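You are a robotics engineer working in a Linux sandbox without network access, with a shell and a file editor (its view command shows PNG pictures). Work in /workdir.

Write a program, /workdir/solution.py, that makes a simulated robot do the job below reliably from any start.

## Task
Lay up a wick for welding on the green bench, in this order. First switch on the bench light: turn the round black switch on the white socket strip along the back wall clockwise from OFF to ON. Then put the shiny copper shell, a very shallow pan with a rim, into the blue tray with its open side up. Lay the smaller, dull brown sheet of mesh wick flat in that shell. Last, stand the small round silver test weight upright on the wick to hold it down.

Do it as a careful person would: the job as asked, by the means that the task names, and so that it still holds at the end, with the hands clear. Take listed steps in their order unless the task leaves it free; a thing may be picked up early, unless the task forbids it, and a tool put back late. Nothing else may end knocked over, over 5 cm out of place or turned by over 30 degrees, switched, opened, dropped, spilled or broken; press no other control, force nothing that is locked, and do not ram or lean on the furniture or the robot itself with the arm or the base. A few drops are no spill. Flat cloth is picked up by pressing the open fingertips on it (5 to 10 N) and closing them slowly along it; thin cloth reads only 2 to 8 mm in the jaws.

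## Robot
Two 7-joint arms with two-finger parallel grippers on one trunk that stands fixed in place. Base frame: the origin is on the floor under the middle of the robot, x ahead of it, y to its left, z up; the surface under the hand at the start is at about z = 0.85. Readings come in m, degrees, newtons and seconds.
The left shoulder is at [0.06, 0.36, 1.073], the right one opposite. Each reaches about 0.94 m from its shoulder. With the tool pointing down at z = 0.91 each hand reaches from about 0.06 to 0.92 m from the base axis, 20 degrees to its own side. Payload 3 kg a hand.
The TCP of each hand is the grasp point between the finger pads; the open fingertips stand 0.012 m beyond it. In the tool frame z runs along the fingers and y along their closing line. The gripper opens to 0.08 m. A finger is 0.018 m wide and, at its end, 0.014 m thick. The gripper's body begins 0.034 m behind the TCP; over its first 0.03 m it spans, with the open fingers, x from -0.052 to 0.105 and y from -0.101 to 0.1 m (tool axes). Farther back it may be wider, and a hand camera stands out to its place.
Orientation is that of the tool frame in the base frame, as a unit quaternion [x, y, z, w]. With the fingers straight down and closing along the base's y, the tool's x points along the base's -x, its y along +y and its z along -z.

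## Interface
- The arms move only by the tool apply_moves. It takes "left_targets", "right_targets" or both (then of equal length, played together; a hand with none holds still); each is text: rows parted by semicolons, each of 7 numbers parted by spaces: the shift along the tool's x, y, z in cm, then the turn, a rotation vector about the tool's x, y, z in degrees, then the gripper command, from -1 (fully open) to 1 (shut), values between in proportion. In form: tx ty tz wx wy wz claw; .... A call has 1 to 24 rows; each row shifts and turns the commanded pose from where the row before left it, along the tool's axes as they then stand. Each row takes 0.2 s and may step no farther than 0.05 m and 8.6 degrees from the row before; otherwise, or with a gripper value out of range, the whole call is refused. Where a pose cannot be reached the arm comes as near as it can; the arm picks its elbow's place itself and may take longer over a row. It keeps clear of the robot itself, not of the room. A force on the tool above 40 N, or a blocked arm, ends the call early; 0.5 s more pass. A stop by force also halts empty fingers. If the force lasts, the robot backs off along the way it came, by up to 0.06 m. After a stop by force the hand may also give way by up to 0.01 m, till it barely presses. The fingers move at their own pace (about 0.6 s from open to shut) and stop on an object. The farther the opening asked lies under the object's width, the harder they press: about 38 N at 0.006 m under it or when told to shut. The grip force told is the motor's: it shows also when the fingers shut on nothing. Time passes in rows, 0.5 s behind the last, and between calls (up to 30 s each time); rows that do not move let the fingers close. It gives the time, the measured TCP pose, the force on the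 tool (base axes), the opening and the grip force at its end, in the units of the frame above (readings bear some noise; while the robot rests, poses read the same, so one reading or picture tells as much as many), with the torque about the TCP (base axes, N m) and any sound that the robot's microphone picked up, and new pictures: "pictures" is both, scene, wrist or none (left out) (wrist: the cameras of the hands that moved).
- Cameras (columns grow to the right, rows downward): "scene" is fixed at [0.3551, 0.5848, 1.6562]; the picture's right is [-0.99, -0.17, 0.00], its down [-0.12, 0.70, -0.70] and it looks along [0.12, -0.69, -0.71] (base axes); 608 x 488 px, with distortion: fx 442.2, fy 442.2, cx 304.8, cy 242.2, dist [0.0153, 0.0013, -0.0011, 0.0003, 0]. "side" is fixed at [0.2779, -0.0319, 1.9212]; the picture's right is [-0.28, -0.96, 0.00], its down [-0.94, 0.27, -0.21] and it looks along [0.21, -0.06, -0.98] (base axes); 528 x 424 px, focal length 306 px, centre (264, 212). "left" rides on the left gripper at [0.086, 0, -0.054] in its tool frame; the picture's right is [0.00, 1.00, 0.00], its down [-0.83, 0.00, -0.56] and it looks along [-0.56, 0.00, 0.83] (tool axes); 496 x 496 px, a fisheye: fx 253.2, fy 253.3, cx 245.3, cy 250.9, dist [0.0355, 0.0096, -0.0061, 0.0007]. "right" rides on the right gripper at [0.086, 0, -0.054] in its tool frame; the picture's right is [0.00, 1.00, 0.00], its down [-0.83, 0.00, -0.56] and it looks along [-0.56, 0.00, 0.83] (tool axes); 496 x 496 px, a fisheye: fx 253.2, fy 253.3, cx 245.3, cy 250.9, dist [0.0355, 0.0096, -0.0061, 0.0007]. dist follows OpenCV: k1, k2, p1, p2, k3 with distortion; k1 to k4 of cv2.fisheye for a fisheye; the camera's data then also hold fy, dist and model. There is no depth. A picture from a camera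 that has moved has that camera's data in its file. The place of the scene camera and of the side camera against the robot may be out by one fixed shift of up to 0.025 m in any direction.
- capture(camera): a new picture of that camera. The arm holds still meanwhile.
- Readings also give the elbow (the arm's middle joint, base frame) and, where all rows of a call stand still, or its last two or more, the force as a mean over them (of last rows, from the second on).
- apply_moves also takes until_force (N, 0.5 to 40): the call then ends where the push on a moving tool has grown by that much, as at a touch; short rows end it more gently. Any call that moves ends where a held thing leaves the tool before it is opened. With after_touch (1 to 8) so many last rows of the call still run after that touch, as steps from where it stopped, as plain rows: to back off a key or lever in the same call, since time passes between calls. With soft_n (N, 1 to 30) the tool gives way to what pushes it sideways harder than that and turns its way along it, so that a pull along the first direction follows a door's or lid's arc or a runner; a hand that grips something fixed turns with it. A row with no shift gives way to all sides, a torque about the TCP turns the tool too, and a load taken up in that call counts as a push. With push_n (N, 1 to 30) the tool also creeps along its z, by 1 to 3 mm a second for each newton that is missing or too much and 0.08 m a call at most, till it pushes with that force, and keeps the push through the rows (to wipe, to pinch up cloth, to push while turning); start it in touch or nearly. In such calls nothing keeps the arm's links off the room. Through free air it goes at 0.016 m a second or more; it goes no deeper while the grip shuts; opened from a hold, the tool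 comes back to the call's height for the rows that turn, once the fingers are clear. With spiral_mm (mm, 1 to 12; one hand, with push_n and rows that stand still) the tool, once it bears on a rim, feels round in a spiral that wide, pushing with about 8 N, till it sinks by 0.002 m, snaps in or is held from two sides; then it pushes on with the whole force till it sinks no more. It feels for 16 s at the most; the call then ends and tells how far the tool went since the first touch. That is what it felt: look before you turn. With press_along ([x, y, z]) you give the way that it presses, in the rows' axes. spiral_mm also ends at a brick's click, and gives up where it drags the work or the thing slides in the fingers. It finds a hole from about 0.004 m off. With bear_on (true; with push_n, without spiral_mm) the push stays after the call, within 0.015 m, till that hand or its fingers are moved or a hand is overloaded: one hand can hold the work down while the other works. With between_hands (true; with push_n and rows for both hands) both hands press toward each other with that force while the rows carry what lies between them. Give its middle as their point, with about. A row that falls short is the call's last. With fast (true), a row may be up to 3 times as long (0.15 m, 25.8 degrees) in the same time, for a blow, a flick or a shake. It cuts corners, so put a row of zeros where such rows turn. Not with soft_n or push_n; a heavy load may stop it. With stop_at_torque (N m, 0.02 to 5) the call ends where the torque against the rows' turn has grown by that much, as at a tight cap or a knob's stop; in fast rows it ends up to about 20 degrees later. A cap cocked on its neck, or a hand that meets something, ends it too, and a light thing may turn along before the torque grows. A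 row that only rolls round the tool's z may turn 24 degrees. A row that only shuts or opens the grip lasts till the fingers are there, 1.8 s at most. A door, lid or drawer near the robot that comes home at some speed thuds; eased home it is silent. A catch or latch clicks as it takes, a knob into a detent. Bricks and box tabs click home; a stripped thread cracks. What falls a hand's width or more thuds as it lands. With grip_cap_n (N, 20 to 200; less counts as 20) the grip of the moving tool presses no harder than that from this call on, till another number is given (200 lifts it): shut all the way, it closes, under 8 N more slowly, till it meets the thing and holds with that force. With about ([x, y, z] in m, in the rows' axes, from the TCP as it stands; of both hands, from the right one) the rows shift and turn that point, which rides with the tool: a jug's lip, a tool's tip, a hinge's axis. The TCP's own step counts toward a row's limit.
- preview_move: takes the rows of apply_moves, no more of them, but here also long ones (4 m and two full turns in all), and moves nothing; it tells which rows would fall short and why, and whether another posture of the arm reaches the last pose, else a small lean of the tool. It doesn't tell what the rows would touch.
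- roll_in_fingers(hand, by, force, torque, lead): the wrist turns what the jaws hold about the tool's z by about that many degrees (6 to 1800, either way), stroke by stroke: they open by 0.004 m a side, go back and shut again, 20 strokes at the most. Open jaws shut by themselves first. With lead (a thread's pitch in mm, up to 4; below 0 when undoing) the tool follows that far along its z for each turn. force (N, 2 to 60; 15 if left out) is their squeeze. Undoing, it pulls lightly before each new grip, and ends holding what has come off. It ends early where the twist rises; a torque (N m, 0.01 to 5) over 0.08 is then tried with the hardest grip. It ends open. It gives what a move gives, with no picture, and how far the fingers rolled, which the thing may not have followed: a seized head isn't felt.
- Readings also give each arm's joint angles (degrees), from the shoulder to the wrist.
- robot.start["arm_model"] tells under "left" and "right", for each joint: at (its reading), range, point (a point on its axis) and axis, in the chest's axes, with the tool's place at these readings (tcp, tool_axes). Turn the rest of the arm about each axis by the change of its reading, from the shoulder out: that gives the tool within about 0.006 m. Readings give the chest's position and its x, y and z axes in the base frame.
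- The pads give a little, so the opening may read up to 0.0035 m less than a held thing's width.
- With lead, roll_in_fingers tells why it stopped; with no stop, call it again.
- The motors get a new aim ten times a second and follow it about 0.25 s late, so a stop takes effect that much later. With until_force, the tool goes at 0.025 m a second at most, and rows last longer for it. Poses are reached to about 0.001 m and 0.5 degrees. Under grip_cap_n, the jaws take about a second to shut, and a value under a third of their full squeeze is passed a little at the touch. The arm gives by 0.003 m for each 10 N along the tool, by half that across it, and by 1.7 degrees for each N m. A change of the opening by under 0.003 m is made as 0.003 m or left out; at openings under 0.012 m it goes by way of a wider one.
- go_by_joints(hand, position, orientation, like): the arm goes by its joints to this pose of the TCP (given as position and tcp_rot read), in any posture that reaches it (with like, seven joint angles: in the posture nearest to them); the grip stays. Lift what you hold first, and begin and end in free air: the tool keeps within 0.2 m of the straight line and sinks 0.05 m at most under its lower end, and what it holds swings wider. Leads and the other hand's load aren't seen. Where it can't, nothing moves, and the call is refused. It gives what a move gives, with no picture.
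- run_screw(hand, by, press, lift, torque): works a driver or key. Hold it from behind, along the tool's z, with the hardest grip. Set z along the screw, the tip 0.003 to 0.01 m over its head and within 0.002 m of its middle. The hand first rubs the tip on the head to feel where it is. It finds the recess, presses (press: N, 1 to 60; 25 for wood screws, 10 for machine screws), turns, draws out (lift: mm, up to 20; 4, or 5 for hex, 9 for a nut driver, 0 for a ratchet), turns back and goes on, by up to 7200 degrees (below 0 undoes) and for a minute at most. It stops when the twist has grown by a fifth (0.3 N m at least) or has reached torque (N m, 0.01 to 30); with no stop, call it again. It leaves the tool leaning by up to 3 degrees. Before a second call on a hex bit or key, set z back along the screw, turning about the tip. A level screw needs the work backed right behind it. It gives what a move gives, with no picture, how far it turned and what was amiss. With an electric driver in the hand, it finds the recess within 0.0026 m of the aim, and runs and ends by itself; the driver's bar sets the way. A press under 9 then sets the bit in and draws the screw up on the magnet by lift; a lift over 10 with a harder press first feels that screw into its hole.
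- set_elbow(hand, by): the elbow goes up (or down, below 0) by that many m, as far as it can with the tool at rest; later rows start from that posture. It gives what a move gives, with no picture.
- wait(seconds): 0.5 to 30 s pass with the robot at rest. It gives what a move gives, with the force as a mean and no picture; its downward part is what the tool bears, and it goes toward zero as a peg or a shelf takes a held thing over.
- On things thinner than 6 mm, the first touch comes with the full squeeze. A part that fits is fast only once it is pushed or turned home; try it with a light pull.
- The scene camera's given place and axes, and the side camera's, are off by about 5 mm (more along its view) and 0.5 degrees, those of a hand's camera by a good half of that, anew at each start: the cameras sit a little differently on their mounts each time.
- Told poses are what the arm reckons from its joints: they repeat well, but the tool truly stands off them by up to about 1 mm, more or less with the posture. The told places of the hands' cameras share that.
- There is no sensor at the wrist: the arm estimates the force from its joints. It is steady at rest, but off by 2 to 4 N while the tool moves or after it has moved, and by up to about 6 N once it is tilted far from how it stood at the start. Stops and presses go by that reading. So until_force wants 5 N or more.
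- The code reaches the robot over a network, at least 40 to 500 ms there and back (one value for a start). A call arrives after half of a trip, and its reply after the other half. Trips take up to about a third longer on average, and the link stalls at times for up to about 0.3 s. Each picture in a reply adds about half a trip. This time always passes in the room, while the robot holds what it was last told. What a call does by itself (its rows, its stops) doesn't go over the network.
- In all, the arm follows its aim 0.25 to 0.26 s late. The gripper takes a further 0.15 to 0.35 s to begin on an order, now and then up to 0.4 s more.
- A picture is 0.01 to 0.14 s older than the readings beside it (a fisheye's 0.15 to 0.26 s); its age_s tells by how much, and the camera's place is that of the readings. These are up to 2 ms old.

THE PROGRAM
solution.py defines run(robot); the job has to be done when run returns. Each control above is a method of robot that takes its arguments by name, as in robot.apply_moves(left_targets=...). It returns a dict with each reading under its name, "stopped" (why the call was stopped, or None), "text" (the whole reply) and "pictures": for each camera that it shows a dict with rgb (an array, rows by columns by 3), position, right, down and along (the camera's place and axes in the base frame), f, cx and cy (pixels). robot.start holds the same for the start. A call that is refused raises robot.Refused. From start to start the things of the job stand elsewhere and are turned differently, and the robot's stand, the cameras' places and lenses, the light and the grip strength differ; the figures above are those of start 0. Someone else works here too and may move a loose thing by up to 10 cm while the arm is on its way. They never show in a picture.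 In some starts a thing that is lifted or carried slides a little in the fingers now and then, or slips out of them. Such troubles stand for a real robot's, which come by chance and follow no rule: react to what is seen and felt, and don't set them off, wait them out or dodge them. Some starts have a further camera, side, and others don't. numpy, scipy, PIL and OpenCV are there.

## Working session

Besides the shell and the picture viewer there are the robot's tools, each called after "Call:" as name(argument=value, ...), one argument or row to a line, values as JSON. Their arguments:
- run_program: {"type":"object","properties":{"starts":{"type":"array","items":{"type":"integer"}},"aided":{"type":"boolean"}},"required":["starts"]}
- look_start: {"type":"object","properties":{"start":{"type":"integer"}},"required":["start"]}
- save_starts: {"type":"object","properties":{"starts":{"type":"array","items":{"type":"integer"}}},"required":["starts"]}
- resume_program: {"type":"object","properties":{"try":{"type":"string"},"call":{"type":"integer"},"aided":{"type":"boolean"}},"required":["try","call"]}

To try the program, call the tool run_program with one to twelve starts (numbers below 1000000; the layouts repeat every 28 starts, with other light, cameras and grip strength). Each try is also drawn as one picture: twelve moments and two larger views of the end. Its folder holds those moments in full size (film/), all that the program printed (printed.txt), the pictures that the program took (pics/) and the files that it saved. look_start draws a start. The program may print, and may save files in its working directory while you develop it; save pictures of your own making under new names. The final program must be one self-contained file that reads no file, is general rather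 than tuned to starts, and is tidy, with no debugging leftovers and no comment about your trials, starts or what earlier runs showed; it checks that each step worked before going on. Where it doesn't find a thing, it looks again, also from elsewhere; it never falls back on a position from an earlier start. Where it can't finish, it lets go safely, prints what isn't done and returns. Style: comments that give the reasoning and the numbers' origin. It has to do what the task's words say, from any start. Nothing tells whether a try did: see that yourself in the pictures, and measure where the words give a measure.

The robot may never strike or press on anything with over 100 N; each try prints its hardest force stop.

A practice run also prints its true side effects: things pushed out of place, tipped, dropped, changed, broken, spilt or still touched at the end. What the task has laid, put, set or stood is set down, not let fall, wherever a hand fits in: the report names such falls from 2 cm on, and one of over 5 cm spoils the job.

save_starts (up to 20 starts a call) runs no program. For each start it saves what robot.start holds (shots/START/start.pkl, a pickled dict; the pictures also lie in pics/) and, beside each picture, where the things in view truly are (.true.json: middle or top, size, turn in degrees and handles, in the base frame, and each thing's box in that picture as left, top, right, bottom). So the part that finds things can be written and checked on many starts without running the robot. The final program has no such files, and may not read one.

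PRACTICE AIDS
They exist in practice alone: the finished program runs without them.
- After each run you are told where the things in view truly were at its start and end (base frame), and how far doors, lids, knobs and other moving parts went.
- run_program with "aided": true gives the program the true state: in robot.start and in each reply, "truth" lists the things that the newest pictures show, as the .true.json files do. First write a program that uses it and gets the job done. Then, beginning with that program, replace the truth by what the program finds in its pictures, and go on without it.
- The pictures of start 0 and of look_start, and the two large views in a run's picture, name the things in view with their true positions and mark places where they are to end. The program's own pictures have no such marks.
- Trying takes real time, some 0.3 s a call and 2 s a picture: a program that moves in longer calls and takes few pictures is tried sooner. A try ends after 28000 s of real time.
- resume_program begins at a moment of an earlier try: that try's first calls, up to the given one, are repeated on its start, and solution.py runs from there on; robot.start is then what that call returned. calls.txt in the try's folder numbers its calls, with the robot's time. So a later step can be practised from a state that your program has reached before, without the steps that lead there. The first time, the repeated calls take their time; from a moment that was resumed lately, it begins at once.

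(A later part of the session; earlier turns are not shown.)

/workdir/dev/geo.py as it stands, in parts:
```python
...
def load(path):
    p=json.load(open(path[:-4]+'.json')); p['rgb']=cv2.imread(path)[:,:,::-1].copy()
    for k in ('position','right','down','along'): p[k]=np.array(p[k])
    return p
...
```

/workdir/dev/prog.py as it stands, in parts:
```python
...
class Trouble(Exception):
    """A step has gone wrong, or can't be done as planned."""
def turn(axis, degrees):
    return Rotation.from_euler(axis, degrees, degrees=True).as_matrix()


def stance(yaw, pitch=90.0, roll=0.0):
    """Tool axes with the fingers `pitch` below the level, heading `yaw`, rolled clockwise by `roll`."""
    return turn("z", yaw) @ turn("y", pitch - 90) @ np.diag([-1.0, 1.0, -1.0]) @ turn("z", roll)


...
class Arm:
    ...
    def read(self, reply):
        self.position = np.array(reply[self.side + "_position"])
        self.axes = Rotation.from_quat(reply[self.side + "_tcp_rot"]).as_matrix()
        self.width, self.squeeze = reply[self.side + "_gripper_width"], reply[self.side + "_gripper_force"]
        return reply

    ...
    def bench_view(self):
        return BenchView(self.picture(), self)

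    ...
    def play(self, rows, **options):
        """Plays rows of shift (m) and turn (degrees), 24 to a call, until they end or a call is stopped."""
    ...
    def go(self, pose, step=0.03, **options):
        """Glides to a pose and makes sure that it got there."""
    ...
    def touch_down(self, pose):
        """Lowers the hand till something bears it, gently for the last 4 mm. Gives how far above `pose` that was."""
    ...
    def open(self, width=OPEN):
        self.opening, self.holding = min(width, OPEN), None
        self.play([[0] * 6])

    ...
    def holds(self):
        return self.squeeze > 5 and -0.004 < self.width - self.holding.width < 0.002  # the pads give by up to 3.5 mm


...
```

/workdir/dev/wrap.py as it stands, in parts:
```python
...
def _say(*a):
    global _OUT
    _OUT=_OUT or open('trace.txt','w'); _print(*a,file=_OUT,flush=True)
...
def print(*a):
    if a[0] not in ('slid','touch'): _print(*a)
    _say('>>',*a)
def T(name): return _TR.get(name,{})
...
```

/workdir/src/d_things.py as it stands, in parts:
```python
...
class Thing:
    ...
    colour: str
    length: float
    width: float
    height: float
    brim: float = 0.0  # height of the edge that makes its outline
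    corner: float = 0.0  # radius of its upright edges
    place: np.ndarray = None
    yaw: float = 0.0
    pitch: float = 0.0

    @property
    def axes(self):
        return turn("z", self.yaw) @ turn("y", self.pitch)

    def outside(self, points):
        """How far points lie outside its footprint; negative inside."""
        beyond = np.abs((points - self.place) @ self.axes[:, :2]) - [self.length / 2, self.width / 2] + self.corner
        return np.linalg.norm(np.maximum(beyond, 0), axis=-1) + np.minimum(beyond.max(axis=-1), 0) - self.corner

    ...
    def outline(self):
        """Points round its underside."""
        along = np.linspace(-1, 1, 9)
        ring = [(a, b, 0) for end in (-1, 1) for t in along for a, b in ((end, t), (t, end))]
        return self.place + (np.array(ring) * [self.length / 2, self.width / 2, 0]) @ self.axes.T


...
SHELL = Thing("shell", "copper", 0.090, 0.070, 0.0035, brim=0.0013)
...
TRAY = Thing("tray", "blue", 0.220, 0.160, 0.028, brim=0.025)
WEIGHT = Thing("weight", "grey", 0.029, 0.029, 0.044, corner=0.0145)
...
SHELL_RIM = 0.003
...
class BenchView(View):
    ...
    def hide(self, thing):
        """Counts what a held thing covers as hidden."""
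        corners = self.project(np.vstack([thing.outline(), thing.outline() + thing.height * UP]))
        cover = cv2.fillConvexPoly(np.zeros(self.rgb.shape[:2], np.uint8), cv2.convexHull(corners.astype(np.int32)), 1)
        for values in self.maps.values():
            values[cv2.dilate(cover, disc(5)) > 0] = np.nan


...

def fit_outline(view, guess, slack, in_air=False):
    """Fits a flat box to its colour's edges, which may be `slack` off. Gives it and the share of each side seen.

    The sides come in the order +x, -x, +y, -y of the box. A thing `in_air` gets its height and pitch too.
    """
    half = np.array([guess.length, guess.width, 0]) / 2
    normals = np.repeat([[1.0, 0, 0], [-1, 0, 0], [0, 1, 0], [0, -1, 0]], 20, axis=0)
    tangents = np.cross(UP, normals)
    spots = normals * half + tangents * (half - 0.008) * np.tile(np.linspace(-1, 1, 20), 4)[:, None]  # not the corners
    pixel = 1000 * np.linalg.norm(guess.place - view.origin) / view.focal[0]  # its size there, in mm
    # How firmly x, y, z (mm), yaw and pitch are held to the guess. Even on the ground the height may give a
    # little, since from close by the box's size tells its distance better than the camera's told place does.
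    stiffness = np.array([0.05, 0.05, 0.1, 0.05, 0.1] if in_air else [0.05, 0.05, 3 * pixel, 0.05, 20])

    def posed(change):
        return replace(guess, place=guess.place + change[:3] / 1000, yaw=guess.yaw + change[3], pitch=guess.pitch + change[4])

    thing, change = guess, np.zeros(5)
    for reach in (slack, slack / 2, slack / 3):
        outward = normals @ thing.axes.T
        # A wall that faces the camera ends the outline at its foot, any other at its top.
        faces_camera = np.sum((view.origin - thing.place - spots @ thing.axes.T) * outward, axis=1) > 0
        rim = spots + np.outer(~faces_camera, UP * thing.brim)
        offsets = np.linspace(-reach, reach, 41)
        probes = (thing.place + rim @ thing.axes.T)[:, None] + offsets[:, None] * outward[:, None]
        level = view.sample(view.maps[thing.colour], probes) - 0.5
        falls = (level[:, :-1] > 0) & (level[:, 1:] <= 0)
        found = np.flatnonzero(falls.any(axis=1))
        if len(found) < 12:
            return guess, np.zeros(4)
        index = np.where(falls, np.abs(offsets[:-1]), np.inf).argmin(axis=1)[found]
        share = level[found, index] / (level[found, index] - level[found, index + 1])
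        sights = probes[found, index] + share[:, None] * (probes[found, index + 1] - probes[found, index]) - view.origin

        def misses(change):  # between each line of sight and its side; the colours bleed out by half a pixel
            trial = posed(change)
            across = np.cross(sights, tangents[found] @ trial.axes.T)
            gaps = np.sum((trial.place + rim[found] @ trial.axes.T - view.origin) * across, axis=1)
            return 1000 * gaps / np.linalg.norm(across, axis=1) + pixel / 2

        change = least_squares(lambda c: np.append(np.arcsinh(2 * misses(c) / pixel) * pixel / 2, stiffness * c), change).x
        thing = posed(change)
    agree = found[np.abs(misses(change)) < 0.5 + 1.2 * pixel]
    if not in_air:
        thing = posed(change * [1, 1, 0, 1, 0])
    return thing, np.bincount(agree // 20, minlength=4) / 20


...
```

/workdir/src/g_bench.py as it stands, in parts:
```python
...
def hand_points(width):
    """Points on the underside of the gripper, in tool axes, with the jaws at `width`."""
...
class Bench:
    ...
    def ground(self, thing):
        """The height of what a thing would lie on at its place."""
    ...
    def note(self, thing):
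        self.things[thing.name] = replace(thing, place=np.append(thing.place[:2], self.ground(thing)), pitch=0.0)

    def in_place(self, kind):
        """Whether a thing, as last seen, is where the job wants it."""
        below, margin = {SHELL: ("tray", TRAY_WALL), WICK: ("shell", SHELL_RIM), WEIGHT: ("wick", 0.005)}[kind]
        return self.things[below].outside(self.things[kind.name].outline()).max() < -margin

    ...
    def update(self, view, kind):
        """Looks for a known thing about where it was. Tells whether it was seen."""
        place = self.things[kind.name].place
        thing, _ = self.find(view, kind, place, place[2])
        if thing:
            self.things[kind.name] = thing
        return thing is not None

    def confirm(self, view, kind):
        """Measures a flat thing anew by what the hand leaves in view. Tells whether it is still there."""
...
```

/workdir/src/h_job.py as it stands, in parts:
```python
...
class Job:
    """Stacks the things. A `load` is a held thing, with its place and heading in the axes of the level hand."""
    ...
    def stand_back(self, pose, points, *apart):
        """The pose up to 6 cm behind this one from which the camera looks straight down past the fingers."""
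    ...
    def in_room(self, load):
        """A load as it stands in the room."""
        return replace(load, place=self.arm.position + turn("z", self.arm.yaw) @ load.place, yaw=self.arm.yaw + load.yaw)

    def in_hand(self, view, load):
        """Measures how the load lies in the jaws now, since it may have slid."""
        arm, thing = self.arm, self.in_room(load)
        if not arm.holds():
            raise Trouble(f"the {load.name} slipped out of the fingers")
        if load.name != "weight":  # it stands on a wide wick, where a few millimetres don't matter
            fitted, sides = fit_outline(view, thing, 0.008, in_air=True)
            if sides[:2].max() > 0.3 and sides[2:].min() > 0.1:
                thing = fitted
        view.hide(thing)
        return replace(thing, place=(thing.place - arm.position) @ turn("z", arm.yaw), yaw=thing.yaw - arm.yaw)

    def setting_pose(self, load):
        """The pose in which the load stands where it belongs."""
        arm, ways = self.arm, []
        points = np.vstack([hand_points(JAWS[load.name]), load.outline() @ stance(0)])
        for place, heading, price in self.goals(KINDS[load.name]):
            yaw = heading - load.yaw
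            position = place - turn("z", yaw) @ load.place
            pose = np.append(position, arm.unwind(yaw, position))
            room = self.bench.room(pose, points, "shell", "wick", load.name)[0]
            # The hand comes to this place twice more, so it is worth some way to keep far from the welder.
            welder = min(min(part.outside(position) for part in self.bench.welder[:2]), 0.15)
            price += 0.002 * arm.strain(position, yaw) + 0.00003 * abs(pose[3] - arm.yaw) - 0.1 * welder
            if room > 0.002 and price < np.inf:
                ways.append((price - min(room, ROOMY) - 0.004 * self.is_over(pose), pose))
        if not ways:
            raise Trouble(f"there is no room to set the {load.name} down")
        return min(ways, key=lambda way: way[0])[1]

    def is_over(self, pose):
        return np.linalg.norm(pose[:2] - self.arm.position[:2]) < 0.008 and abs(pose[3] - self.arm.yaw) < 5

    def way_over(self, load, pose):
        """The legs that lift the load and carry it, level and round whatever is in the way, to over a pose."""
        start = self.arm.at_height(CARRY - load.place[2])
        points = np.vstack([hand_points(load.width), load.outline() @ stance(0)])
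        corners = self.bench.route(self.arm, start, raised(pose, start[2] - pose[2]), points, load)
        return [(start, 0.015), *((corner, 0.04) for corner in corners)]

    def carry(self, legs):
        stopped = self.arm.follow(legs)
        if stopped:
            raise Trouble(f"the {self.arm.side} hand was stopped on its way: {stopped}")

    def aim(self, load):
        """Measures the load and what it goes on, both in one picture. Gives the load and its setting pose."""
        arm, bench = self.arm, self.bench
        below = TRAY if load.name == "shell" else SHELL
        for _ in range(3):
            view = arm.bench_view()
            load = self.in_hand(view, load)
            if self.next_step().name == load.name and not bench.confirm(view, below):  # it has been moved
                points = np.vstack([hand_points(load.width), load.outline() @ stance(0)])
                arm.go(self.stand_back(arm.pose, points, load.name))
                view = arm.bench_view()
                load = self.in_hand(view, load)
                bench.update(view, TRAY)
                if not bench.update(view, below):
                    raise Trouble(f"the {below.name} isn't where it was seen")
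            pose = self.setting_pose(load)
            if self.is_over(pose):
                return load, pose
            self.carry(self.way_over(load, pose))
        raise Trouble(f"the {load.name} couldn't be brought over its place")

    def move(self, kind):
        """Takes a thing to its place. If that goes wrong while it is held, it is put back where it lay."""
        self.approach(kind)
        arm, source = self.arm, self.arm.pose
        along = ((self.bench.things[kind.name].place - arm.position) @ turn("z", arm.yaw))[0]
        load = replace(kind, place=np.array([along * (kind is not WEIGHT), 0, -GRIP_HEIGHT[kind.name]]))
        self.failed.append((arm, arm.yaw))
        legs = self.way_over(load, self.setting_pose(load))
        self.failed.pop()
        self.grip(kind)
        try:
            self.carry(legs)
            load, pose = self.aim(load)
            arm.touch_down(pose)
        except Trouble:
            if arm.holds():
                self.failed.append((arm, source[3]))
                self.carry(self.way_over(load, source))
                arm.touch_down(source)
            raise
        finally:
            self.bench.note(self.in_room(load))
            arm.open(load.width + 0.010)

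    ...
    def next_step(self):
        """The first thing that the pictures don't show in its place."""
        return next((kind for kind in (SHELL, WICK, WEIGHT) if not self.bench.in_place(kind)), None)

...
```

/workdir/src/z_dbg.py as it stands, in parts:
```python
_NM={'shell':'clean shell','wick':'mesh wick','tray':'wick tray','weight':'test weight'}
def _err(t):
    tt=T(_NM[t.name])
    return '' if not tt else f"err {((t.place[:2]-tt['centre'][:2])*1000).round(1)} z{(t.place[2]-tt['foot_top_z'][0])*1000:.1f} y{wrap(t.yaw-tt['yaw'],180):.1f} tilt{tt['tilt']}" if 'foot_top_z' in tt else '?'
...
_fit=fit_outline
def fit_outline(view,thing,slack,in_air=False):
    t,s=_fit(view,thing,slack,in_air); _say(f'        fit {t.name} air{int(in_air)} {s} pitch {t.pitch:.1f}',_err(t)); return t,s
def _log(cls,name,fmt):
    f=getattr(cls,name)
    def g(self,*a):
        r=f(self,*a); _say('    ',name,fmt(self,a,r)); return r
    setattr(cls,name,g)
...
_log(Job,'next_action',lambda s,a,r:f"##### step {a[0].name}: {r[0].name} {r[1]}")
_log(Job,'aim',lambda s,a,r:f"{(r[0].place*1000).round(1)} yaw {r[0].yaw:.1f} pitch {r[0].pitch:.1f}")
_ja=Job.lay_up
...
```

```bash
cd /workdir && for s in 22 1 4; do echo "== $s"; grep -A7 -E " aim " runs/020_start$s/trace.txt | grep -E "aim|on_shell" | cut -c1-150; grep -B3 -E " aim " runs/020_start$s/trace.txt | grep fit | cut -c1-150; grep on_shell runs/020_start$s/trace.txt | cut -c1-150; done; cat dev/t32.py | head -20
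```

```text
== 22
     aim [  1.    0.5 -13.2] yaw -0.4 pitch -0.9
     aim [ -2.7   0.3 -12.9] yaw -0.2 pitch -1.9
     aim [  0.   0. -20.] yaw 0.0 pitch 0.0
        fit shell air1 [1.   1.   0.65 0.65] pitch -0.9 err [ 1.1 -0.9] z-0.8 y-0.3 tilt0
        fit tray air0 [0.7 0.6 1.  0.1] pitch 0.0 err [ 0.4 -0.9] z0.0 y-0.2 tilt0
        fit wick air1 [1.   0.   0.55 0.55] pitch -1.9 err [-2.3  0.2] z-0.3 y-0.1 tilt0
        fit shell air0 [1.   0.   0.15 0.15] pitch 0.0 err [ 0.2 -0.8] z0.0 y0.4 tilt0
        fit shell air0 [1.  0.  1.  0.8] pitch 0.0 err [ 1.7 -1.2] z0.0 y0.7 tilt0
     update_on_shell True [-2.5 -1.   3.5] err [-1.2  0.4] z0.5 y-0.9 tilt0
== 1
     aim [  1.2   0.8 -13.4] yaw -0.1 pitch -0.7
     aim [ -1.9   0.8 -12.9] yaw -0.2 pitch -1.7
     aim [  0.   0. -20.] yaw 0.0 pitch 0.0
        fit shell air1 [1.   1.   0.55 0.7 ] pitch -0.7 err [0.6 0.6] z-0.6 y-0.3 tilt0
        fit tray air0 [0.9 0.7 1.  0.1] pitch 0.0 err [-0.3  0.9] z0.0 y-0.7 tilt0
        fit wick air1 [1.   0.   0.45 0.6 ] pitch -1.7 err [-2.4  1. ] z-0.2 y-0.2 tilt0
        fit shell air0 [0.   1.   0.25 0.25] pitch 0.0 err [-1.  -0.1] z0.0 y-1.4 tilt0
        fit shell air0 [0.7  1.   0.35 1.  ] pitch 0.0 err [-0.5  0.4] z0.0 y-0.1 tilt0
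     update_on_shell True [ 2.  -1.   3.5] err [-1.5  1.6] z0.5 y0.1 tilt0
== 4
     aim [  1.4  -0.7 -12.8] yaw -0.2 pitch -0.9
     aim [ -2.4  -0.6 -13.2] yaw -0.3 pitch -1.5
     aim [  0.   0. -20.] yaw 0.0 pitch 0.0
        fit shell air1 [1.   1.   0.65 0.55] pitch -0.9 err [ 0.2 -0.2] z-1.0 y-0.6 tilt0
        fit tray air0 [0.75 0.7  1.   0.  ] pitch 0.0 err [ 0.1 -0.2] z0.0 y-0.1 tilt0
        fit wick air1 [1.   0.   0.6  0.45] pitch -1.5 err [-2.9 -1.2] z-0.8 y-0.1 tilt0
        fit shell air0 [0.   1.   0.25 0.25] pitch 0.0 err [-1.  -0.6] z0.0 y-0.2 tilt0
        fit shell air0 [0.55 1.   1.   0.45] pitch 0.0 err [-0.9 -0.6] z0.0 y0.0 tilt0
     update_on_shell True [2.  0.5 3.5] err [-1.3 -0.7] z0.5 y-0.1 tilt0
import pickle,glob,sys,numpy as np
from scipy.spatial.transform import Rotation as R
for run in sorted(glob.glob('/workdir/runs/'+sys.argv[1])):
    L=pickle.load(open(run+'/log.pkl','rb'))
    for i,e in enumerate(L):
        if e['call']=='apply_moves' and 'grip_cap_n' in e['kw']:
            h='left' if 'left_targets' in e['kw'] else 'right'; b=L[i-1]
            if e[h+'_position'][2]>0.868 or b[h+'_gripper_width']>0.075: continue
            out=[]
            for b in L[i-9:i]:
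                if b['pics'] or b[h+'_position'][2]>0.91: continue
                M=R.from_quat(b[h+'_tcp_rot']).as_matrix()
                out.append('%.1f:%+.2f%s'%(b[h+'_position'][2]*1000-862,np.degrees(M[2,1]),'*' if b['stopped'] else ''))
            print(run[-7:],h[0],*out,'->',e[h+'_gripper_width'],'STOP' if e['stopped'] else '')
```

```bash
cd /workdir && cat > dev/grips.py <<'E'
import pickle,glob,sys,numpy as np
from scipy.spatial.transform import Rotation as R
tot=[0,0]
for r in sorted(sum((glob.glob(a) for a in sys.argv[1:]),[])):
    L=pickle.load(open(r+'/log.pkl','rb')); out=[]
    for i,e in enumerate(L):
        if e['kw'].get('grip_cap_n')==20:
            s='left' if 'left_targets' in e['kw'] else 'right'
            c=float(e['kw'][s+'_targets'].split()[-1]); w=(1-c)*0.04
            if abs(w-0.044)>0.001: continue
            p=L[i-1]; a=np.degrees(R.from_quat(p[s+'_tcp_rot']).as_matrix()[2,:2])
            ok=abs(e[s+'_gripper_width']-0.0551)<0.001 and e[s+'_gripper_force']>5
            n=0
            while not L[i-1-n]['pics']: n+=1
            tot[ok]+=1
            out.append(f"{'ok' if ok else 'BAD'}{'S' if e['stopped'] else ''}[{i}] t{a[1]:.2f} p{a[0]:.2f} z{p[s+'_position'][2]*1000-862:.1f} F{p[s+'_ft_force'][2]} n{n//3}")
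    print(r[5:],' | '.join(out))
print('bad, ok',tot)
E
python3 dev/grips.py 'runs/020*'
```

```text
020_start0 ok[81] t-0.04 p0.23 z0.2 F-1.7 n0
020_start1 ok[74] t0.00 p0.00 z0.3 F-0.4 n0
020_start22 ok[75] t0.00 p-0.00 z0.3 F0.8 n0
020_start3 BADS[83] t0.00 p0.00 z0.2 F1.2 n4 | ok[99] t-0.00 p-0.16 z0.5 F1.4 n0 | ok[126] t0.03 p-0.41 z0.3 F1.8 n0
020_start4 BAD[108] t0.05 p0.32 z0.3 F0.4 n2 | ok[126] t0.07 p-0.09 z0.2 F0.9 n1
bad, ok [2, 6]
```

```bash
cd /workdir && cat > dev/held2.py <<'E'
import pickle,glob,sys,numpy as np
from scipy.spatial.transform import Rotation as R
W={'clean shell':0.0691,'mesh wick':0.0551,'test weight':0.0296}
for r in sorted(sum((glob.glob(a) for a in sys.argv[1:]),[])):
    try: L=pickle.load(open(r+'/log.pkl','rb'))
    except Exception: continue
    out=[]
    for i,e in enumerate(L):
        if 'grip_cap_n' in e['kw']:
            s='left' if 'left_targets' in e['kw'] else 'right'
            n=[k for k,w in W.items() if abs(e[s+'_gripper_width']-w)<0.001]
            if not n or e[s+'_gripper_force']<5 or n[0] not in e['known']: continue
            n=n[0]
            def rel(e): 
                M=R.from_quat(e[s+'_tcp_rot']).as_matrix(); t=e['known'][n]
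                return (np.array(t['centre'])-e[s+'_position'])@M*1000,t['tilt']
            a=rel(e)[0]; j=i+1
            while j<len(L) and L[j].get(s+'_gripper_force',0)>5 and 'left the tool' not in str(L[j]['stopped']): j+=1
            drop=j<len(L) and 'left the tool' in str(L[j]['stopped'])
            pic=[k for k in range(i+1,j) if L[k]['pics']]
            txt=f"{n.split()[1][:3]} {L[min(j,len(L)-1)]['clock']-e['clock']:.0f}s"
            if pic:
                b,t=rel(L[pic[-1]]); d=(b-a).round(1)
                if np.abs(d).max()>1.2 or t>1: txt+=f" slid{d[[0,2]]} t{t}"
            out.append(txt+(' DROP' if drop else ''))
    print(r[5:],' | '.join(out))
E
python3 dev/held2.py 'runs/020*' 'runs/017*' 'runs/015*' 'runs/012*' 'runs/011*'
```

```text
011_start0 she 18s | wic 18s | wei 19s
011_start1 she 17s | wic 19s
011_start10 she 24s | wic 24s
012_start11 she 8s DROP | she 9s DROP
012_start12 
012_start2 she 19s
012_start3 she 2s DROP | she 9s DROP
012_start4 she 9s DROP | she 20s
012_start5 she 23s | wic 23s
012_start8 she 18s | wic 26s
012_start9 
015_start1 she 9s | wei 10s
015_start11 she 12s | wic 7s DROP | wei 2s DROP | wei 9s
015_start13 she 2s DROP | she 9s | wic 4s DROP | wic 2s DROP | wic 1s DROP | wic 1s DROP
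015_start14 
015_start15 
015_start16 she 10s | wic 13s | wic 12s
015_start3 she 10s | wic 3s DROP
015_start4 she 11s | wei 11s
017_start14 she 2s DROP | she 4s DROP | she 5s DROP | wic 12s
017_start15 she 10s | wic 10s
017_start16 she 10s | wic 10s
017_start17 she 5s DROP | she 9s | wic 12s
017_start18 she 11s | wic 11s
017_start19 she 11s | wic 10s
017_start20 she 11s | wic 10s
017_start22 she 3s DROP
020_start0 she 10s | wic 10s | wei 9s
020_start1 she 9s | wic 10s | wei 9s
020_start22 she 6s DROP | wic 10s | wei 10s
020_start3 she 10s | wic 3s DROP | wic 9s | wei 10s
020_start4 she 1s DROP | she 11s | wic 11s | wei 10s
```

```bash
cd /workdir && python3 - <<'E'
def sub(path,a,b):
    s=open(path).read(); assert s.count(a)==1,(path,a[:50],s.count(a)); open(path,'w').write(s.replace(a,b))
D='src/d_things.py'
sub(D,'''    pitch: float = 0.0

''','''
''')
sub(D,'''turn("z", self.yaw) @ turn("y", self.pitch)''','''turn("z", self.yaw)''')
sub(D,'''def fit_outline(view, guess, slack, in_air=False):''','''def fit_outline(view, guess, slack):''')
sub(D,'''    The sides come in the order +x, -x, +y, -y of the box. A thing `in_air` gets its height and pitch too.
''','''    The sides come in the order +x, -x, +y, -y of the box.
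''')
sub(D,'''    # How firmly x, y, z (mm), yaw and pitch are held to the guess. Even on the ground the height may give a
    # little, since from close by the box's size tells its distance better than the camera's told place does.
    stiffness = np.array([0.05, 0.05, 0.1, 0.05, 0.1] if in_air else [0.05, 0.05, 3 * pixel, 0.05, 20])
''','''    # How firmly x, y, z (mm) and yaw are held to the guess. The height may give a little, since from close by
    # the box's size tells its distance better than the camera's told place does.
    stiffness = np.array([0.05, 0.05, 3 * pixel, 0.05])
''')
sub(D,''', yaw=guess.yaw + change[3], pitch=guess.pitch + change[4])''',''', yaw=guess.yaw + change[3])''')
sub(D,'''guess, np.zeros(5)''','''guess, np.zeros(4)''')
sub(D,'''    if not in_air:
        thing = posed(change * [1, 1, 0, 1, 0])
    return thing, np.bincount''','''    return posed(change * [1, 1, 0, 1]), np.bincount''')
sub('src/g_bench.py',''', self.ground(thing)), pitch=0.0)''',''', self.ground(thing)))''')
sub('src/g_bench.py','''WICK: ("shell", SHELL_RIM)''','''WICK: ("shell", SHELL_RIM + 0.0005)''')
J='src/h_job.py'
s=open(J).read()
a=s.index('    def in_hand(self'); b=s.index('    def setting_pose')
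s=s[:a]+'''    def view_past(self, load):
        """A view of what lies under the load."""
        view = self.arm.bench_view()
        if not self.arm.holds():
            raise Trouble(f"the {load.name} slipped out of the fingers")
        view.hide(self.in_room(load))
        return view

'''+s[b:]
a=s.index('    def aim(self'); b=s.index('    def move(self')
s=s[:a]+'''    def aim(self, load):
        """Measures what the load goes on, and follows it if it has been moved. Gives the setting pose."""
        arm, bench = self.arm, self.bench
        below = TRAY if load.name == "shell" else SHELL
        for _ in range(3):
            if self.next_step().name == load.name and not bench.confirm(self.view_past(load), below):
                points = np.vstack([hand_points(load.width), load.outline() @ stance(0)])
                arm.go(self.stand_back(arm.pose, points, load.name))
                view = self.view_past(load)
                bench.update(view, TRAY)
                if not bench.update(view, below):
                    raise Trouble(f"the {below.name} isn't where it was seen")
            pose = self.setting_pose(load)
            if self.is_over(pose):
                return pose
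            self.carry(self.way_over(load, pose))
        raise Trouble(f"the {load.name} couldn't be brought over its place")

'''+s[b:]
s=s.replace('''            load, pose = self.aim(load)
            arm.touch_down(pose)
''','''            arm.touch_down(self.aim(load))
''')
open(J,'w').write(s)
Z='src/z_dbg.py'
sub(Z,'''def fit_outline(view,thing,slack,in_air=False):
    t,s=_fit(view,thing,slack,in_air); _say(f'        fit {t.name} air{int(in_air)} {s} pitch {t.pitch:.1f}',_err(t)); return t,s''','''def fit_outline(view,thing,slack):
    t,s=_fit(view,thing,slack); _say(f'        fit {t.name} {s}',_err(t)); return t,s''')
sub(Z,'''_log(Job,'aim',lambda s,a,r:f"{(r[0].place*1000).round(1)} yaw {r[0].yaw:.1f} pitch {r[0].pitch:.1f}")''','''_log(Job,'aim',lambda s,a,r:f"{(a[0].place*1000).round(1)}")''')
E
cat > dev/x_drop.py <<'E'
# practice only: let the load go near the tray's wall
_DROPS=dict(shell=2,wick=3,weight=0)
_carry=Job.carry; _rng=None
def _c(self,legs):
    global _rng
    arm=self.arm; k=arm.holding
    _rng=_rng or np.random.default_rng(int(abs(arm.position[0])*1e6))
    if k is None or _DROPS[k.name]<=0 or len(legs)<3 or self.next_step() is not k: return _carry(self,legs)
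    tray=self.bench.things['tray']
    d=_rng.uniform(-0.055,0.03) if k is not WEIGHT else _rng.uniform(-0.025,0.015)
    if tray.outside(arm.position)<d: return _carry(self,legs)
    _DROPS[k.name]-=1
    out=[legs[0]]; done=False
    for (a,_),(b,st) in zip(legs,legs[1:]):
        for p in np.linspace(a,b,60):
            if tray.outside(p[:3])<d: done=True; break
        out.append((p,st))
        if done: break
    _carry(self,out)
    arm.open(k.width+0.01); arm.holding=k; arm.play([[0]*6]*2)
    t=T(_NM[k.name]); _print('DROP',k.name,round(d*1000),'->',((np.array(t['centre'])-tray.place)@tray.axes*1000).round(),'tilt',t['tilt'],'call',len(_LOG))
    raise Trouble('dropped')
Job.carry=_c
E
sh dev/build.sh "src/z_dbg.py dev/x_drop.py"
```

```text
(no output)
```

Call:
run_program(
  starts=[0,6,7,9,16,20],
  aided=true,
)

```text
start 0: the program ran to its end; ended at 202 s after 113 calls; force stops 0; side effects: none; picture: runs/021_start0/film.png
truly, at the start (base frame, m): wick bench light switch middle [0.929, -0.02, 1.05], turned to 0.0 degrees (shut 0.0, open 90.0); clean shell middle [0.401, -0.214, 0.852], turned 152.0 degrees; wick tray top [0.47, 0.019, 0.854], turned -115.0 degrees; mesh wick middle [0.272, 0.112, 0.851], turned 158.0 degrees; test weight middle [0.303, 0.026, 0.872], turned -126.0 degrees; spot welder ram middle [0.635, -0.45, 1.049], slid to -0.0 (shut 0.0, open 0.04); spot welder lever middle [0.673, -0.501, 1.172], turned to -0.0 degrees (shut 0.0, open 75.0); spot welder power switch middle [0.548, -0.22, 0.91], turned to 0.0 degrees (shut 0.0, open 90.0); wick tray middle [0.47, 0.019, 0.864], turned -115.0 degrees
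truly, at the end (base frame, m): wick bench light switch middle [0.929, -0.02, 1.05], turned to 90.0 degrees (shut 0.0, open 90.0); clean shell middle [0.477, 0.022, 0.856], turned 156.0 degrees; wick tray top [0.47, 0.017, 0.854], turned -116.0 degrees; mesh wick middle [0.476, 0.022, 0.858], turned 155.0 degrees; test weight middle [0.478, 0.02, 0.881], turned -120.0 degrees; wick tray middle [0.47, 0.017, 0.864], turned -116.0 degrees; spot welder power switch middle [0.548, -0.22, 0.91], turned to 0.0 degrees (shut 0.0, open 90.0); spot welder lever middle [0.673, -0.501, 1.172], turned to -0.0 degrees (shut 0.0, open 75.0); spot welder ram middle [0.635, -0.45, 1.049], slid to -0.0 (shut 0.0, open 0.04); hand brush middle [0.29, -0.811, 0.889], turned 90.0 degrees; powder spoon middle [0.39, -0.73, 0.857], turned -10.0 degrees
truly, parts that move: wick bench light switch turns from 0 (shut) to 90 (open) degrees: 0 at the start, 0 to 90 on the way, 90 at the end; spot welder ram slides from 0 (shut) to 40 (open) mm: -0 at the start, -0 to -0 on the way, -0 at the end; spot welder lever turns from 0 (shut) to 75 (open) degrees: -0 at the start, -0 to -0 on the way, -0 at the end; spot welder power switch turns from 0 (shut) to 90 (open) degrees: 0 at the start, 0 to 0 on the way, 0 at the end; wick bench shells drawer slides from 0 (shut) to 384 (open) mm: 0 at the start, 0 to 0 on the way, 0 at the end
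DROP shell -11 -> [-80. -15.  20.] tilt 24 call 45
With the shell: dropped
DROP wick -47 -> [12. 30.  8.] tilt 0 call 82
With the wick: dropped
END wick [0.9 0.4 2. ] yaw -1 tilt 0 | weight [-2.6  1.  23. ] tilt 0 | shell [-8.  4. -8.] 0

start 6: the program ran to its end; ended at 582 s after 385 calls; force stops 0; side effects: none; picture: runs/021_start6/film.png
truly, at the start (base frame, m): wick bench light switch middle [0.929, -0.07, 1.05], turned to 0.0 degrees (shut 0.0, open 90.0); clean shell middle [0.413, -0.42, 0.852], turned -160.0 degrees; wick tray top [0.509, 0.025, 0.854], turned 2.0 degrees; mesh wick middle [0.424, -0.189, 0.851], turned -129.0 degrees; test weight middle [0.339, 0.199, 0.872], turned -168.0 degrees; spot welder power switch middle [0.548, -0.27, 0.91], turned to 0.0 degrees (shut 0.0, open 90.0); spot welder ram middle [0.635, -0.5, 1.049], slid to -0.0 (shut 0.0, open 0.04); spot welder lever middle [0.674, -0.551, 1.172], turned to -0.0 degrees (shut 0.0, open 75.0); wick tray middle [0.509, 0.025, 0.864], turned 2.0 degrees; mesh roll middle [0.76, -0.034, 1.6], turned -90.0 degrees
truly, at the end (base frame, m): wick bench light switch middle [0.929, -0.07, 1.05], turned to 90.0 degrees (shut 0.0, open 90.0); clean shell middle [0.485, 0.023, 0.856], turned -92.0 degrees; wick tray top [0.509, 0.025, 0.854], turned 2.0 degrees; mesh wick middle [0.485, 0.022, 0.858], turned -94.0 degrees; test weight middle [0.485, 0.023, 0.881], turned -169.0 degrees; wick tray middle [0.509, 0.025, 0.864], turned 2.0 degrees; contact thermometer middle [0.375, 0.714, 0.862], turned 70.0 degrees; spot welder power switch middle [0.548, -0.27, 0.91], turned to 0.0 degrees (shut 0.0, open 90.0)
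truly, parts that move: wick bench light switch turns from 0 (shut) to 90 (open) degrees: 0 at the start, 0 to 90 on the way, 90 at the end; spot welder power switch turns from 0 (shut) to 90 (open) degrees: 0 at the start, 0 to 0 on the way, 0 at the end; spot welder ram slides from 0 (shut) to 40 (open) mm: -0 at the start, -0 to -0 on the way, -0 at the end; spot welder lever turns from 0 (shut) to 75 (open) degrees: -0 at the start, -0 to -0 on the way, -0 at the end; wick bench shells drawer slides from 0 (shut) to 384 (open) mm: 0 at the start, 0 to 0 on the way, 0 at the end
DROP shell -16 -> [-67. -58.  22.] tilt 22 call 47
With the shell: dropped
DROP wick -28 -> [-43. -48.  21.] tilt 15 call 96
With the wick: dropped
With the weight: the weight isn't where it was seen
With the weight: the weight isn't where it was seen
With the weight: the weight isn't where it was seen
With the weight: the weight isn't where it was seen
With the weight: the weight isn't where it was seen
With the weight: the weight isn't where it was seen
With the weight: the weight isn't where it was seen
With the weight: the weight isn't where it was seen
With the weight: the weight isn't where it was seen
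With the weight: the weight isn't where it was seen
With the weight: the weight isn't where it was seen
With the weight: the weight isn't where it was seen
With the weight: the weight isn't where it was seen
With the weight: the weight isn't where it was seen
With the weight: the weight isn't where it was seen
With the weight: the weight isn't where it was seen
With the weight: the weight isn't where it was seen
END wick [1. 0. 2.] yaw -2 tilt 0 | weight [-1. -0. 23.] tilt 0 | shell [-24.  -1.  -8.] 0

start 7: the program ran to its end; ended at 507 s after 259 calls; force stops 0; side effects: none; picture: runs/021_start7/film.png
truly, at the start (base frame, m): wick bench light switch middle [0.979, -0.07, 1.05], turned to 0.0 degrees (shut 0.0, open 90.0); clean shell middle [0.337, -0.393, 0.852], turned -81.0 degrees; wick tray top [0.544, 0.139, 0.854], turned -148.0 degrees; mesh wick middle [0.432, -0.089, 0.851], turned 0.0 degrees; test weight middle [0.507, -0.038, 0.872], turned -17.0 degrees; spot welder power switch middle [0.598, -0.27, 0.91], turned to 0.0 degrees (shut 0.0, open 90.0); spot welder ram middle [0.685, -0.5, 1.049], slid to -0.0 (shut 0.0, open 0.04); spot welder lever middle [0.723, -0.551, 1.172], turned to -0.0 degrees (shut 0.0, open 75.0); wick tray middle [0.544, 0.139, 0.864], turned -148.0 degrees; mesh roll middle [0.81, 0.07, 1.6], turned -91.0 degrees
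truly, at the end (base frame, m): wick bench light switch middle [0.979, -0.07, 1.05], turned to 90.0 degrees (shut 0.0, open 90.0); clean shell middle [0.578, 0.16, 0.856], turned -148.0 degrees; wick tray top [0.536, 0.136, 0.854], turned -150.0 degrees; mesh wick middle [0.578, 0.159, 0.858], turned -147.0 degrees; test weight middle [0.579, 0.159, 0.881], turned -15.0 degrees; wick tray middle [0.536, 0.136, 0.864], turned -150.0 degrees; spot welder ram middle [0.685, -0.5, 1.049], slid to -0.0 (shut 0.0, open 0.04); spot welder lever middle [0.723, -0.551, 1.172], turned to -0.0 degrees (shut 0.0, open 75.0); hand brush middle [0.34, -0.861, 0.889], turned 90.0 degrees; spot welder power switch middle [0.598, -0.27, 0.91], turned to 0.0 degrees (shut 0.0, open 90.0)
truly, parts that move: wick bench light switch turns from 0 (shut) to 90 (open) degrees: 0 at the start, 0 to 90 on the way, 90 at the end; spot welder power switch turns from 0 (shut) to 90 (open) degrees: 0 at the start, 0 to 0 on the way, 0 at the end; spot welder ram slides from 0 (shut) to 40 (open) mm: -0 at the start, -0 to -0 on the way, -0 at the end; spot welder lever turns from 0 (shut) to 75 (open) degrees: -0 at the start, -0 to -0 on the way, -0 at the end; wick bench shells drawer slides from 0 (shut) to 384 (open) mm: 0 at the start, 0 to 0 on the way, 0 at the end; wick bench powder drawer slides from 0 (shut) to 384 (open) mm: 0 at the start, 0 to 0 on the way, 0 at the end
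DROP shell -27 -> [-78.  -9.  19.] tilt 22 call 45
With the shell: dropped
DROP wick -4 -> [-85. -17.  18.] tilt 28 call 77
With the wick: dropped
With the wick: the wick isn't under the fingertips
With the wick: the left hand didn't get where it was sent: None
Looking for the wick: the left hand didn't get where it was sent: None
Looking for the wick: the left hand didn't get where it was sent: None
Looking for the wick: the left hand didn't get where it was sent: None
END wick [0.5 0.8 2. ] yaw 1 tilt 0 | weight [-0.8  0.5 23. ] tilt 0 | shell [-48.   0.  -8.] 0

start 9: the program ran to its end; ended at 293 s after 153 calls; force stops 0; side effects: none; picture: runs/021_start9/film.png
truly, at the start (base frame, m): wick bench light switch middle [0.929, -0.02, 1.05], turned to 0.0 degrees (shut 0.0, open 90.0); clean shell middle [0.402, -0.258, 0.852], turned 33.0 degrees; wick tray top [0.493, 0.143, 0.854], turned -71.0 degrees; mesh wick middle [0.343, -0.062, 0.851], turned -24.0 degrees; test weight middle [0.272, 0.122, 0.872], turned 145.0 degrees; spot welder ram middle [0.635, -0.45, 1.049], slid to -0.0 (shut 0.0, open 0.04); spot welder lever middle [0.674, -0.501, 1.172], turned to -0.0 degrees (shut 0.0, open 75.0); spot welder power switch middle [0.548, -0.22, 0.91], turned to 0.0 degrees (shut 0.0, open 90.0); mesh roll middle [0.759, 0.12, 1.6], turned -91.0 degrees; wick tray middle [0.493, 0.143, 0.864], turned -71.0 degrees
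truly, at the end (base frame, m): wick bench light switch middle [0.929, -0.02, 1.05], turned to 90.0 degrees (shut 0.0, open 90.0); clean shell middle [0.501, 0.137, 0.856], turned 19.0 degrees; wick tray top [0.493, 0.143, 0.854], turned -71.0 degrees; mesh wick middle [0.502, 0.138, 0.858], turned 19.0 degrees; test weight middle [0.502, 0.139, 0.881], turned 150.0 degrees; wick tray middle [0.493, 0.143, 0.864], turned -71.0 degrees; contact thermometer middle [0.375, 0.764, 0.862], turned 70.0 degrees
truly, parts that move: wick bench light switch turns from 0 (shut) to 90 (open) degrees: 0 at the start, 0 to 90 on the way, 90 at the end; spot welder ram slides from 0 (shut) to 40 (open) mm: -0 at the start, -0 to -0 on the way, -0 at the end; spot welder lever turns from 0 (shut) to 75 (open) degrees: -0 at the start, -0 to -0 on the way, -0 at the end; spot welder power switch turns from 0 (shut) to 90 (open) degrees: 0 at the start, 0 to 0 on the way, 0 at the end; wick bench shells drawer slides from 0 (shut) to 384 (open) mm: 0 at the start, 0 to 0 on the way, 0 at the end
With the shell: the shell isn't where it was seen
DROP shell -38 -> [-60.  38.  18.] tilt 16 call 53
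With the shell: dropped
DROP wick -17 -> [-16.  58.  22.] tilt 21 call 102
With the wick: dropped
END wick [1.3 0.6 2. ] yaw 0 tilt 0 | weight [ 0.3  0.9 23. ] tilt 0 | shell [ 8.  6. -8.] 0

start 16: the program ran to its end; ended at 294 s after 170 calls; force stops 0; side effects: none; picture: runs/021_start16/film.png
truly, at the start (base frame, m): wick bench light switch middle [0.929, -0.02, 1.05], turned to 0.0 degrees (shut 0.0, open 90.0); clean shell middle [0.434, -0.219, 0.852], turned -64.0 degrees; wick tray top [0.44, 0.011, 0.854], turned 108.0 degrees; mesh wick middle [0.271, 0.063, 0.851], turned 60.0 degrees; test weight middle [0.321, 0.2, 0.872], turned 84.0 degrees; spot welder ram middle [0.635, -0.45, 1.049], slid to -0.0 (shut 0.0, open 0.04); spot welder lever middle [0.674, -0.501, 1.172], turned to -0.0 degrees (shut 0.0, open 75.0); spot welder power switch middle [0.548, -0.22, 0.91], turned to 0.0 degrees (shut 0.0, open 90.0); wick tray middle [0.44, 0.011, 0.864], turned 108.0 degrees; powder can middle [0.764, -0.199, 1.574], turned -88.0 degrees
truly, at the end (base frame, m): wick bench light switch middle [0.929, -0.02, 1.05], turned to 90.0 degrees (shut 0.0, open 90.0); clean shell middle [0.439, 0.007, 0.856], turned -72.0 degrees; wick tray top [0.44, 0.011, 0.854], turned 108.0 degrees; mesh wick middle [0.438, 0.007, 0.858], turned 107.0 degrees; test weight middle [0.44, 0.008, 0.881], turned 86.0 degrees; wick tray middle [0.44, 0.011, 0.864], turned 108.0 degrees; spot welder power switch middle [0.548, -0.22, 0.91], turned to 0.0 degrees (shut 0.0, open 90.0); contact thermometer middle [0.375, 0.764, 0.862], turned 70.0 degrees
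truly, parts that move: wick bench light switch turns from 0 (shut) to 90 (open) degrees: 0 at the start, 0 to 90 on the way, 90 at the end; spot welder ram slides from 0 (shut) to 40 (open) mm: -0 at the start, -0 to -0 on the way, -0 at the end; spot welder lever turns from 0 (shut) to 75 (open) degrees: -0 at the start, -0 to -0 on the way, -0 at the end; spot welder power switch turns from 0 (shut) to 90 (open) degrees: 0 at the start, 0 to 0 on the way, 0 at the end; wick bench shells drawer slides from 0 (shut) to 384 (open) mm: 0 at the start, 0 to 0 on the way, 0 at the end; wick bench powder drawer slides from 0 (shut) to 384 (open) mm: 0 at the start, 0 to 0 on the way, 0 at the end
DROP shell -1 -> [-54.  77.  30.] tilt 0 call 45
With the shell: dropped
DROP wick 26 -> [ 35. 113.   1.] tilt 0 call 88
With the wick: dropped
DROP wick -47 -> [ 6. 32.  8.] tilt 0 call 137
With the wick: dropped
END wick [-0.3 -1.   2. ] yaw -1 tilt 0 | weight [-0.3  2.2 23. ] tilt 0 | shell [-3.  2. -8.] 0

start 20: the program ran to its end; ended at 517 s after 290 calls; force stops 3, the hardest at 40 N; side effects: none; picture: runs/021_start20/film.png
truly, at the start (base frame, m): wick bench light switch middle [0.929, -0.07, 1.05], turned to 0.0 degrees (shut 0.0, open 90.0); clean shell middle [0.343, -0.42, 0.852], turned 67.0 degrees; wick tray top [0.5, -0.049, 0.855], turned -80.0 degrees; mesh wick middle [0.324, -0.175, 0.851], turned 134.0 degrees; test weight middle [0.391, 0.186, 0.872], turned 91.0 degrees; spot welder ram middle [0.635, -0.5, 1.049], slid to -0.0 (shut 0.0, open 0.04); spot welder power switch middle [0.548, -0.27, 0.91], turned to 0.0 degrees (shut 0.0, open 90.0); spot welder lever middle [0.674, -0.551, 1.172], turned to -0.0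 degrees (shut 0.0, open 75.0); wick tray middle [0.5, -0.049, 0.865], turned -80.0 degrees
truly, at the end (base frame, m): wick bench light switch middle [0.929, -0.07, 1.05], turned to 90.0 degrees (shut 0.0, open 90.0); clean shell middle [0.512, -0.005, 0.856], turned 14.0 degrees; wick tray top [0.53, -0.038, 0.854], turned -77.0 degrees; mesh wick middle [0.511, -0.004, 0.858], turned -166.0 degrees; test weight middle [0.513, -0.007, 0.881], turned 89.0 degrees; wick tray middle [0.53, -0.038, 0.864], turned -77.0 degrees; spot welder power switch middle [0.548, -0.27, 0.91], turned to 0.0 degrees (shut 0.0, open 90.0); spot welder lever middle [0.674, -0.551, 1.172], turned to -0.0 degrees (shut 0.0, open 75.0); spot welder ram middle [0.635, -0.5, 1.049], slid to -0.0 (shut 0.0, open 0.04); hand brush middle [0.29, -0.861, 0.889], turned 90.0 degrees
truly, parts that move: wick bench light switch turns from 0 (shut) to 90 (open) degrees: 0 at the start, 0 to 90 on the way, 90 at the end; spot welder ram slides from 0 (shut) to 40 (open) mm: -0 at the start, -0 to -0 on the way, -0 at the end; spot welder power switch turns from 0 (shut) to 90 (open) degrees: 0 at the start, 0 to 0 on the way, 0 at the end; spot welder lever turns from 0 (shut) to 75 (open) degrees: -0 at the start, -0 to -0 on the way, -0 at the end
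DROP shell 1 -> [-91. 105.  19.] tilt 22 call 60
With the shell: dropped
DROP shell -23 -> [-57.  54.  22.] tilt 19 call 90
With the shell: dropped
With the shell: the shell isn't under the fingertips
DROP wick 23 -> [-16. 110.  17.] tilt 25 call 148
With the wick: dropped
DROP wick 15 -> [ 8. 98. 15.] tilt 22 call 185
With the wick: dropped
DROP wick -10 -> [30. 87. 17.] tilt 26 call 216
With the wick: dropped
END wick [-0.7  1.2  2. ] yaw 0 tilt 0 | weight [ 1.2 -3.4 23. ] tilt 0 | shell [-36. -10.  -8.] 0
```

```bash
cd /workdir && echo "== 6"; awk '/step weight/{n++} n>=1 && n<=2' runs/021_start6/trace.txt | cut -c1-150 | head -40; echo "== 7"; grep -n -B9 -A3 "didn't get where" runs/021_start7/trace.txt | cut -c1-170 | head -40
```

```text
== 6
     next_action ##### step weight: weight None
  [219] 381 apply r [0.4291 0.0056 1.1002] F[ 2  0 -1] w0.0800 q[ -15  -11   57  121   10   66 -162]
  [220] 382 go_by l [0.3101 0.5399 1.2198] F[0 1 1] w0.0800 q[-34 -45  -1 137  -1  89 -15]
  [221] 387 go_by r [0.3362 0.2001 1.1203] F[0 0 0] w0.0800 q[59 12  6 96 -1 72 19]
  [222] 389 apply r [0.3369 0.1996 0.9707] F[ 0 -1  0] w0.0560 q[ 62  19   2 108  -1  53  19]
  [223] 390 apply r [0.337  0.1997 0.9702] F[1 0 0] w0.0560 q[ 62  19   2 108  -1  53  19]
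      find weight 0.70 [0.3374 0.1991 0.85  ] 0.0 err [-1.6  0.1] z0.0 y-12.0 tilt0
  [224] 391 apply r [0.3367 0.1989 0.9095] F[ 1 -1  0] w0.0560 q[ 62  24   2 110  -1  45  19]
  [225] 392 apply r [0.3367 0.1989 0.9098] F[ 1 -1  0] w0.0560 q[ 62  24   2 111  -1  45  19]
      find weight 0.47
>> With the weight: the weight isn't where it was seen
  [226] 394 apply r [0.3372 0.1988 0.9293] F[ 1  0 -1] w0.0560 q[ 61  22   2 110  -1  48  19]
  [227] 395 apply r [0.3369 0.1992 0.9351] F[ 0  0 -1] w0.0560 q[ 61  22   2 110  -1  48  19]
  [228] 396 apply r [0.3804 0.2416 0.9356] F[0 0 0] w0.0800 q[60 31  2 95 -2 54 18]
  [229] 397 apply r [0.3801 0.2416 0.9356] F[0 1 0] w0.0800 q[60 31  2 95 -2 54 18]
        fit tray [0.   0.15 1.   0.  ] err [-0.6  1.4] z0.0 y-0.2 tilt0
        fit shell [0. 0. 0. 0.] err [-0.4  0.9] z0.0 y0.3 tilt0
      find weight 0.94 [0.3374 0.2001 0.85  ] 0.0 err [-1.6  1.1] z0.0 y-12.0 tilt0
     next_action ##### step weight: weight None
  [230] 398 apply r [0.3372 0.2001 0.9694] F[ 2 -2  0] w0.0600 q[ 61  19   3 108  -1  53  20]
  [231] 399 apply r [0.3373 0.2001 0.9699] F[1 0 1] w0.0560 q[ 61  19   3 108  -1  53  20]
      find weight 0.70 [0.3374 0.1991 0.85  ] 0.0 err [-1.6  0.1] z0.0 y-12.0 tilt0
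  [232] 400 apply r [0.3377 0.1998 0.9104] F[0 0 0] w0.0560 q[ 61  24   3 110  -2  46  20]
  [233] 401 apply r [0.3375 0.1997 0.9104] F[0 0 0] w0.0560 q[ 61  24   3 110  -2  46  20]
      find weight 0.46
>> With the weight: the weight isn't where it was seen
  [234] 403 apply r [0.3375 0.1997 0.9301] F[ 0  0 -1] w0.0560 q[ 61  22   3 110  -2  48  20]
  [235] 404 apply r [0.3374 0.1995 0.9348] F[ 1  0 -1] w0.0560 q[ 60  22   3 110  -2  48  20]
  [236] 405 apply r [0.3797 0.2415 0.9345] F[1 0 0] w0.0800 q[61 31  1 95  0 54 17]
  [237] 406 apply r [0.3796 0.2413 0.9348] F[1 0 0] w0.0800 q[61 31  1 95  0 54 18]
        fit tray [0.   0.15 1.   0.  ] err [-0.2  1. ] z0.0 y-0.3 tilt0
        fit shell [0. 0. 0. 0.] err [-0.4  0.9] z0.0 y0.3 tilt0
      find weight 0.94 [0.3384 0.2001 0.85  ] 0.0 err [-0.6  1.1] z0.0 y-12.0 tilt0
== 7
284-  [178] 356 apply l [0.4484 0.1468 0.9358] F[0 0 0] w0.0800 q[ -92   10  119  147  -15   39 -180]
285-  [179] 357 apply l [0.4484 0.147  0.9359] F[-1  1  0] w0.0800 q[ -92   10  119  147  -14   39 -180]
286-        fit tray [0.  1.  1.  0.2] err [ 1.5 -0.3] z0.0 y0.3 tilt0
287-        fit shell [0.35 1.   1.   0.6 ] err [1.4 0.3] z0.0 y-0.2 tilt0
288-        fit wick [1. 1. 1. 1.] err [ 1.9 -1.2] z0.0 y0.7 tilt0
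289-      find wick 1.00 [0.4939 0.1058 0.854 ] 89.7 err [ 1.9 -1.2] z0.0 y0.7 tilt0
290-     next_action ##### step wick: wick (array([0.494 , 0.1087, 0.85  ]), np.float64(31.279984441131393))
291-  [180] 361 apply l [0.4859 0.1112 0.934 ] F[1 0 0] w0.0160 q[ -50   99  102  130  -89  105 -209] left hand out of reach, approached as far as the arm can: row 10 (ro
292-  [181] 362 apply l [0.4854 0.1104 0.9344] F[1 0 1] w0.0160 q[ -50   99  102  130  -89  105 -209] left hand out of reach, approached as far as the arm can: row 1 (row
293:>> With the wick: the left hand didn't get where it was sent: None
294-  [182] 364 apply l [0.4875 0.1138 0.935 ] F[0 1 1] w0.0800 q[ -50   98  102  130  -89  105 -209] left hand out of reach, approached as far as the arm can: row 1 (row
295-  [183] 365 apply l [0.4883 0.1173 0.9349] F[0 0 0] w0.0800 q[ -51   98  102  131  -89  105 -209] left hand out of reach, approached as far as the arm can: row 1 (row
296:>> Looking for the wick: the left hand didn't get where it was sent: None
297-  [184] 366 apply l [0.4902 0.1227 0.9462] F[-1  1  0] w0.0800 q[ -51   99  104  130  -88  106 -209] left hand out of reach, approached as far as the arm can: row 1 (
298-  [185] 367 apply l [0.4935 0.1294 0.9629] F[-1  1  0] w0.0800 q[ -51   99  106  130  -87  108 -209] left hand out of reach, approached as far as the arm can: row 1 (
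299:>> Looking for the wick: the left hand didn't get where it was sent: None
300-  [186] 368 apply l [0.4959 0.1313 0.9614] F[-1  1  0] w0.0800 q[ -51   98  106  130  -87  108 -209] left hand out of reach, approached as far as the arm can: row 1 (
301-  [187] 369 apply l [0.498  0.1336 0.9617] F[0 1 0] w0.0800 q[ -51   98  106  129  -87  108 -209] left hand out of reach, approached as far as the arm can: row 1 (row
302:>> Looking for the wick: the left hand didn't get where it was sent: None
303-  [188] 371 apply l [0.4978 0.1344 1.0999] F[0 0 1] w0.0800 q[ -46   86  119  119  -72  114 -209]
304-  [189] 377 go_by l [0.3798 0.1996 1.1202] F[-1  1  0] w0.0800 q[ 26 -36   1 145   1  71  26]
305-  [190] 378 apply l [0.3797 0.1996 1.12  ] F[0 1 0] w0.0800 q[ 26 -36   1 146   1  71  26]
```

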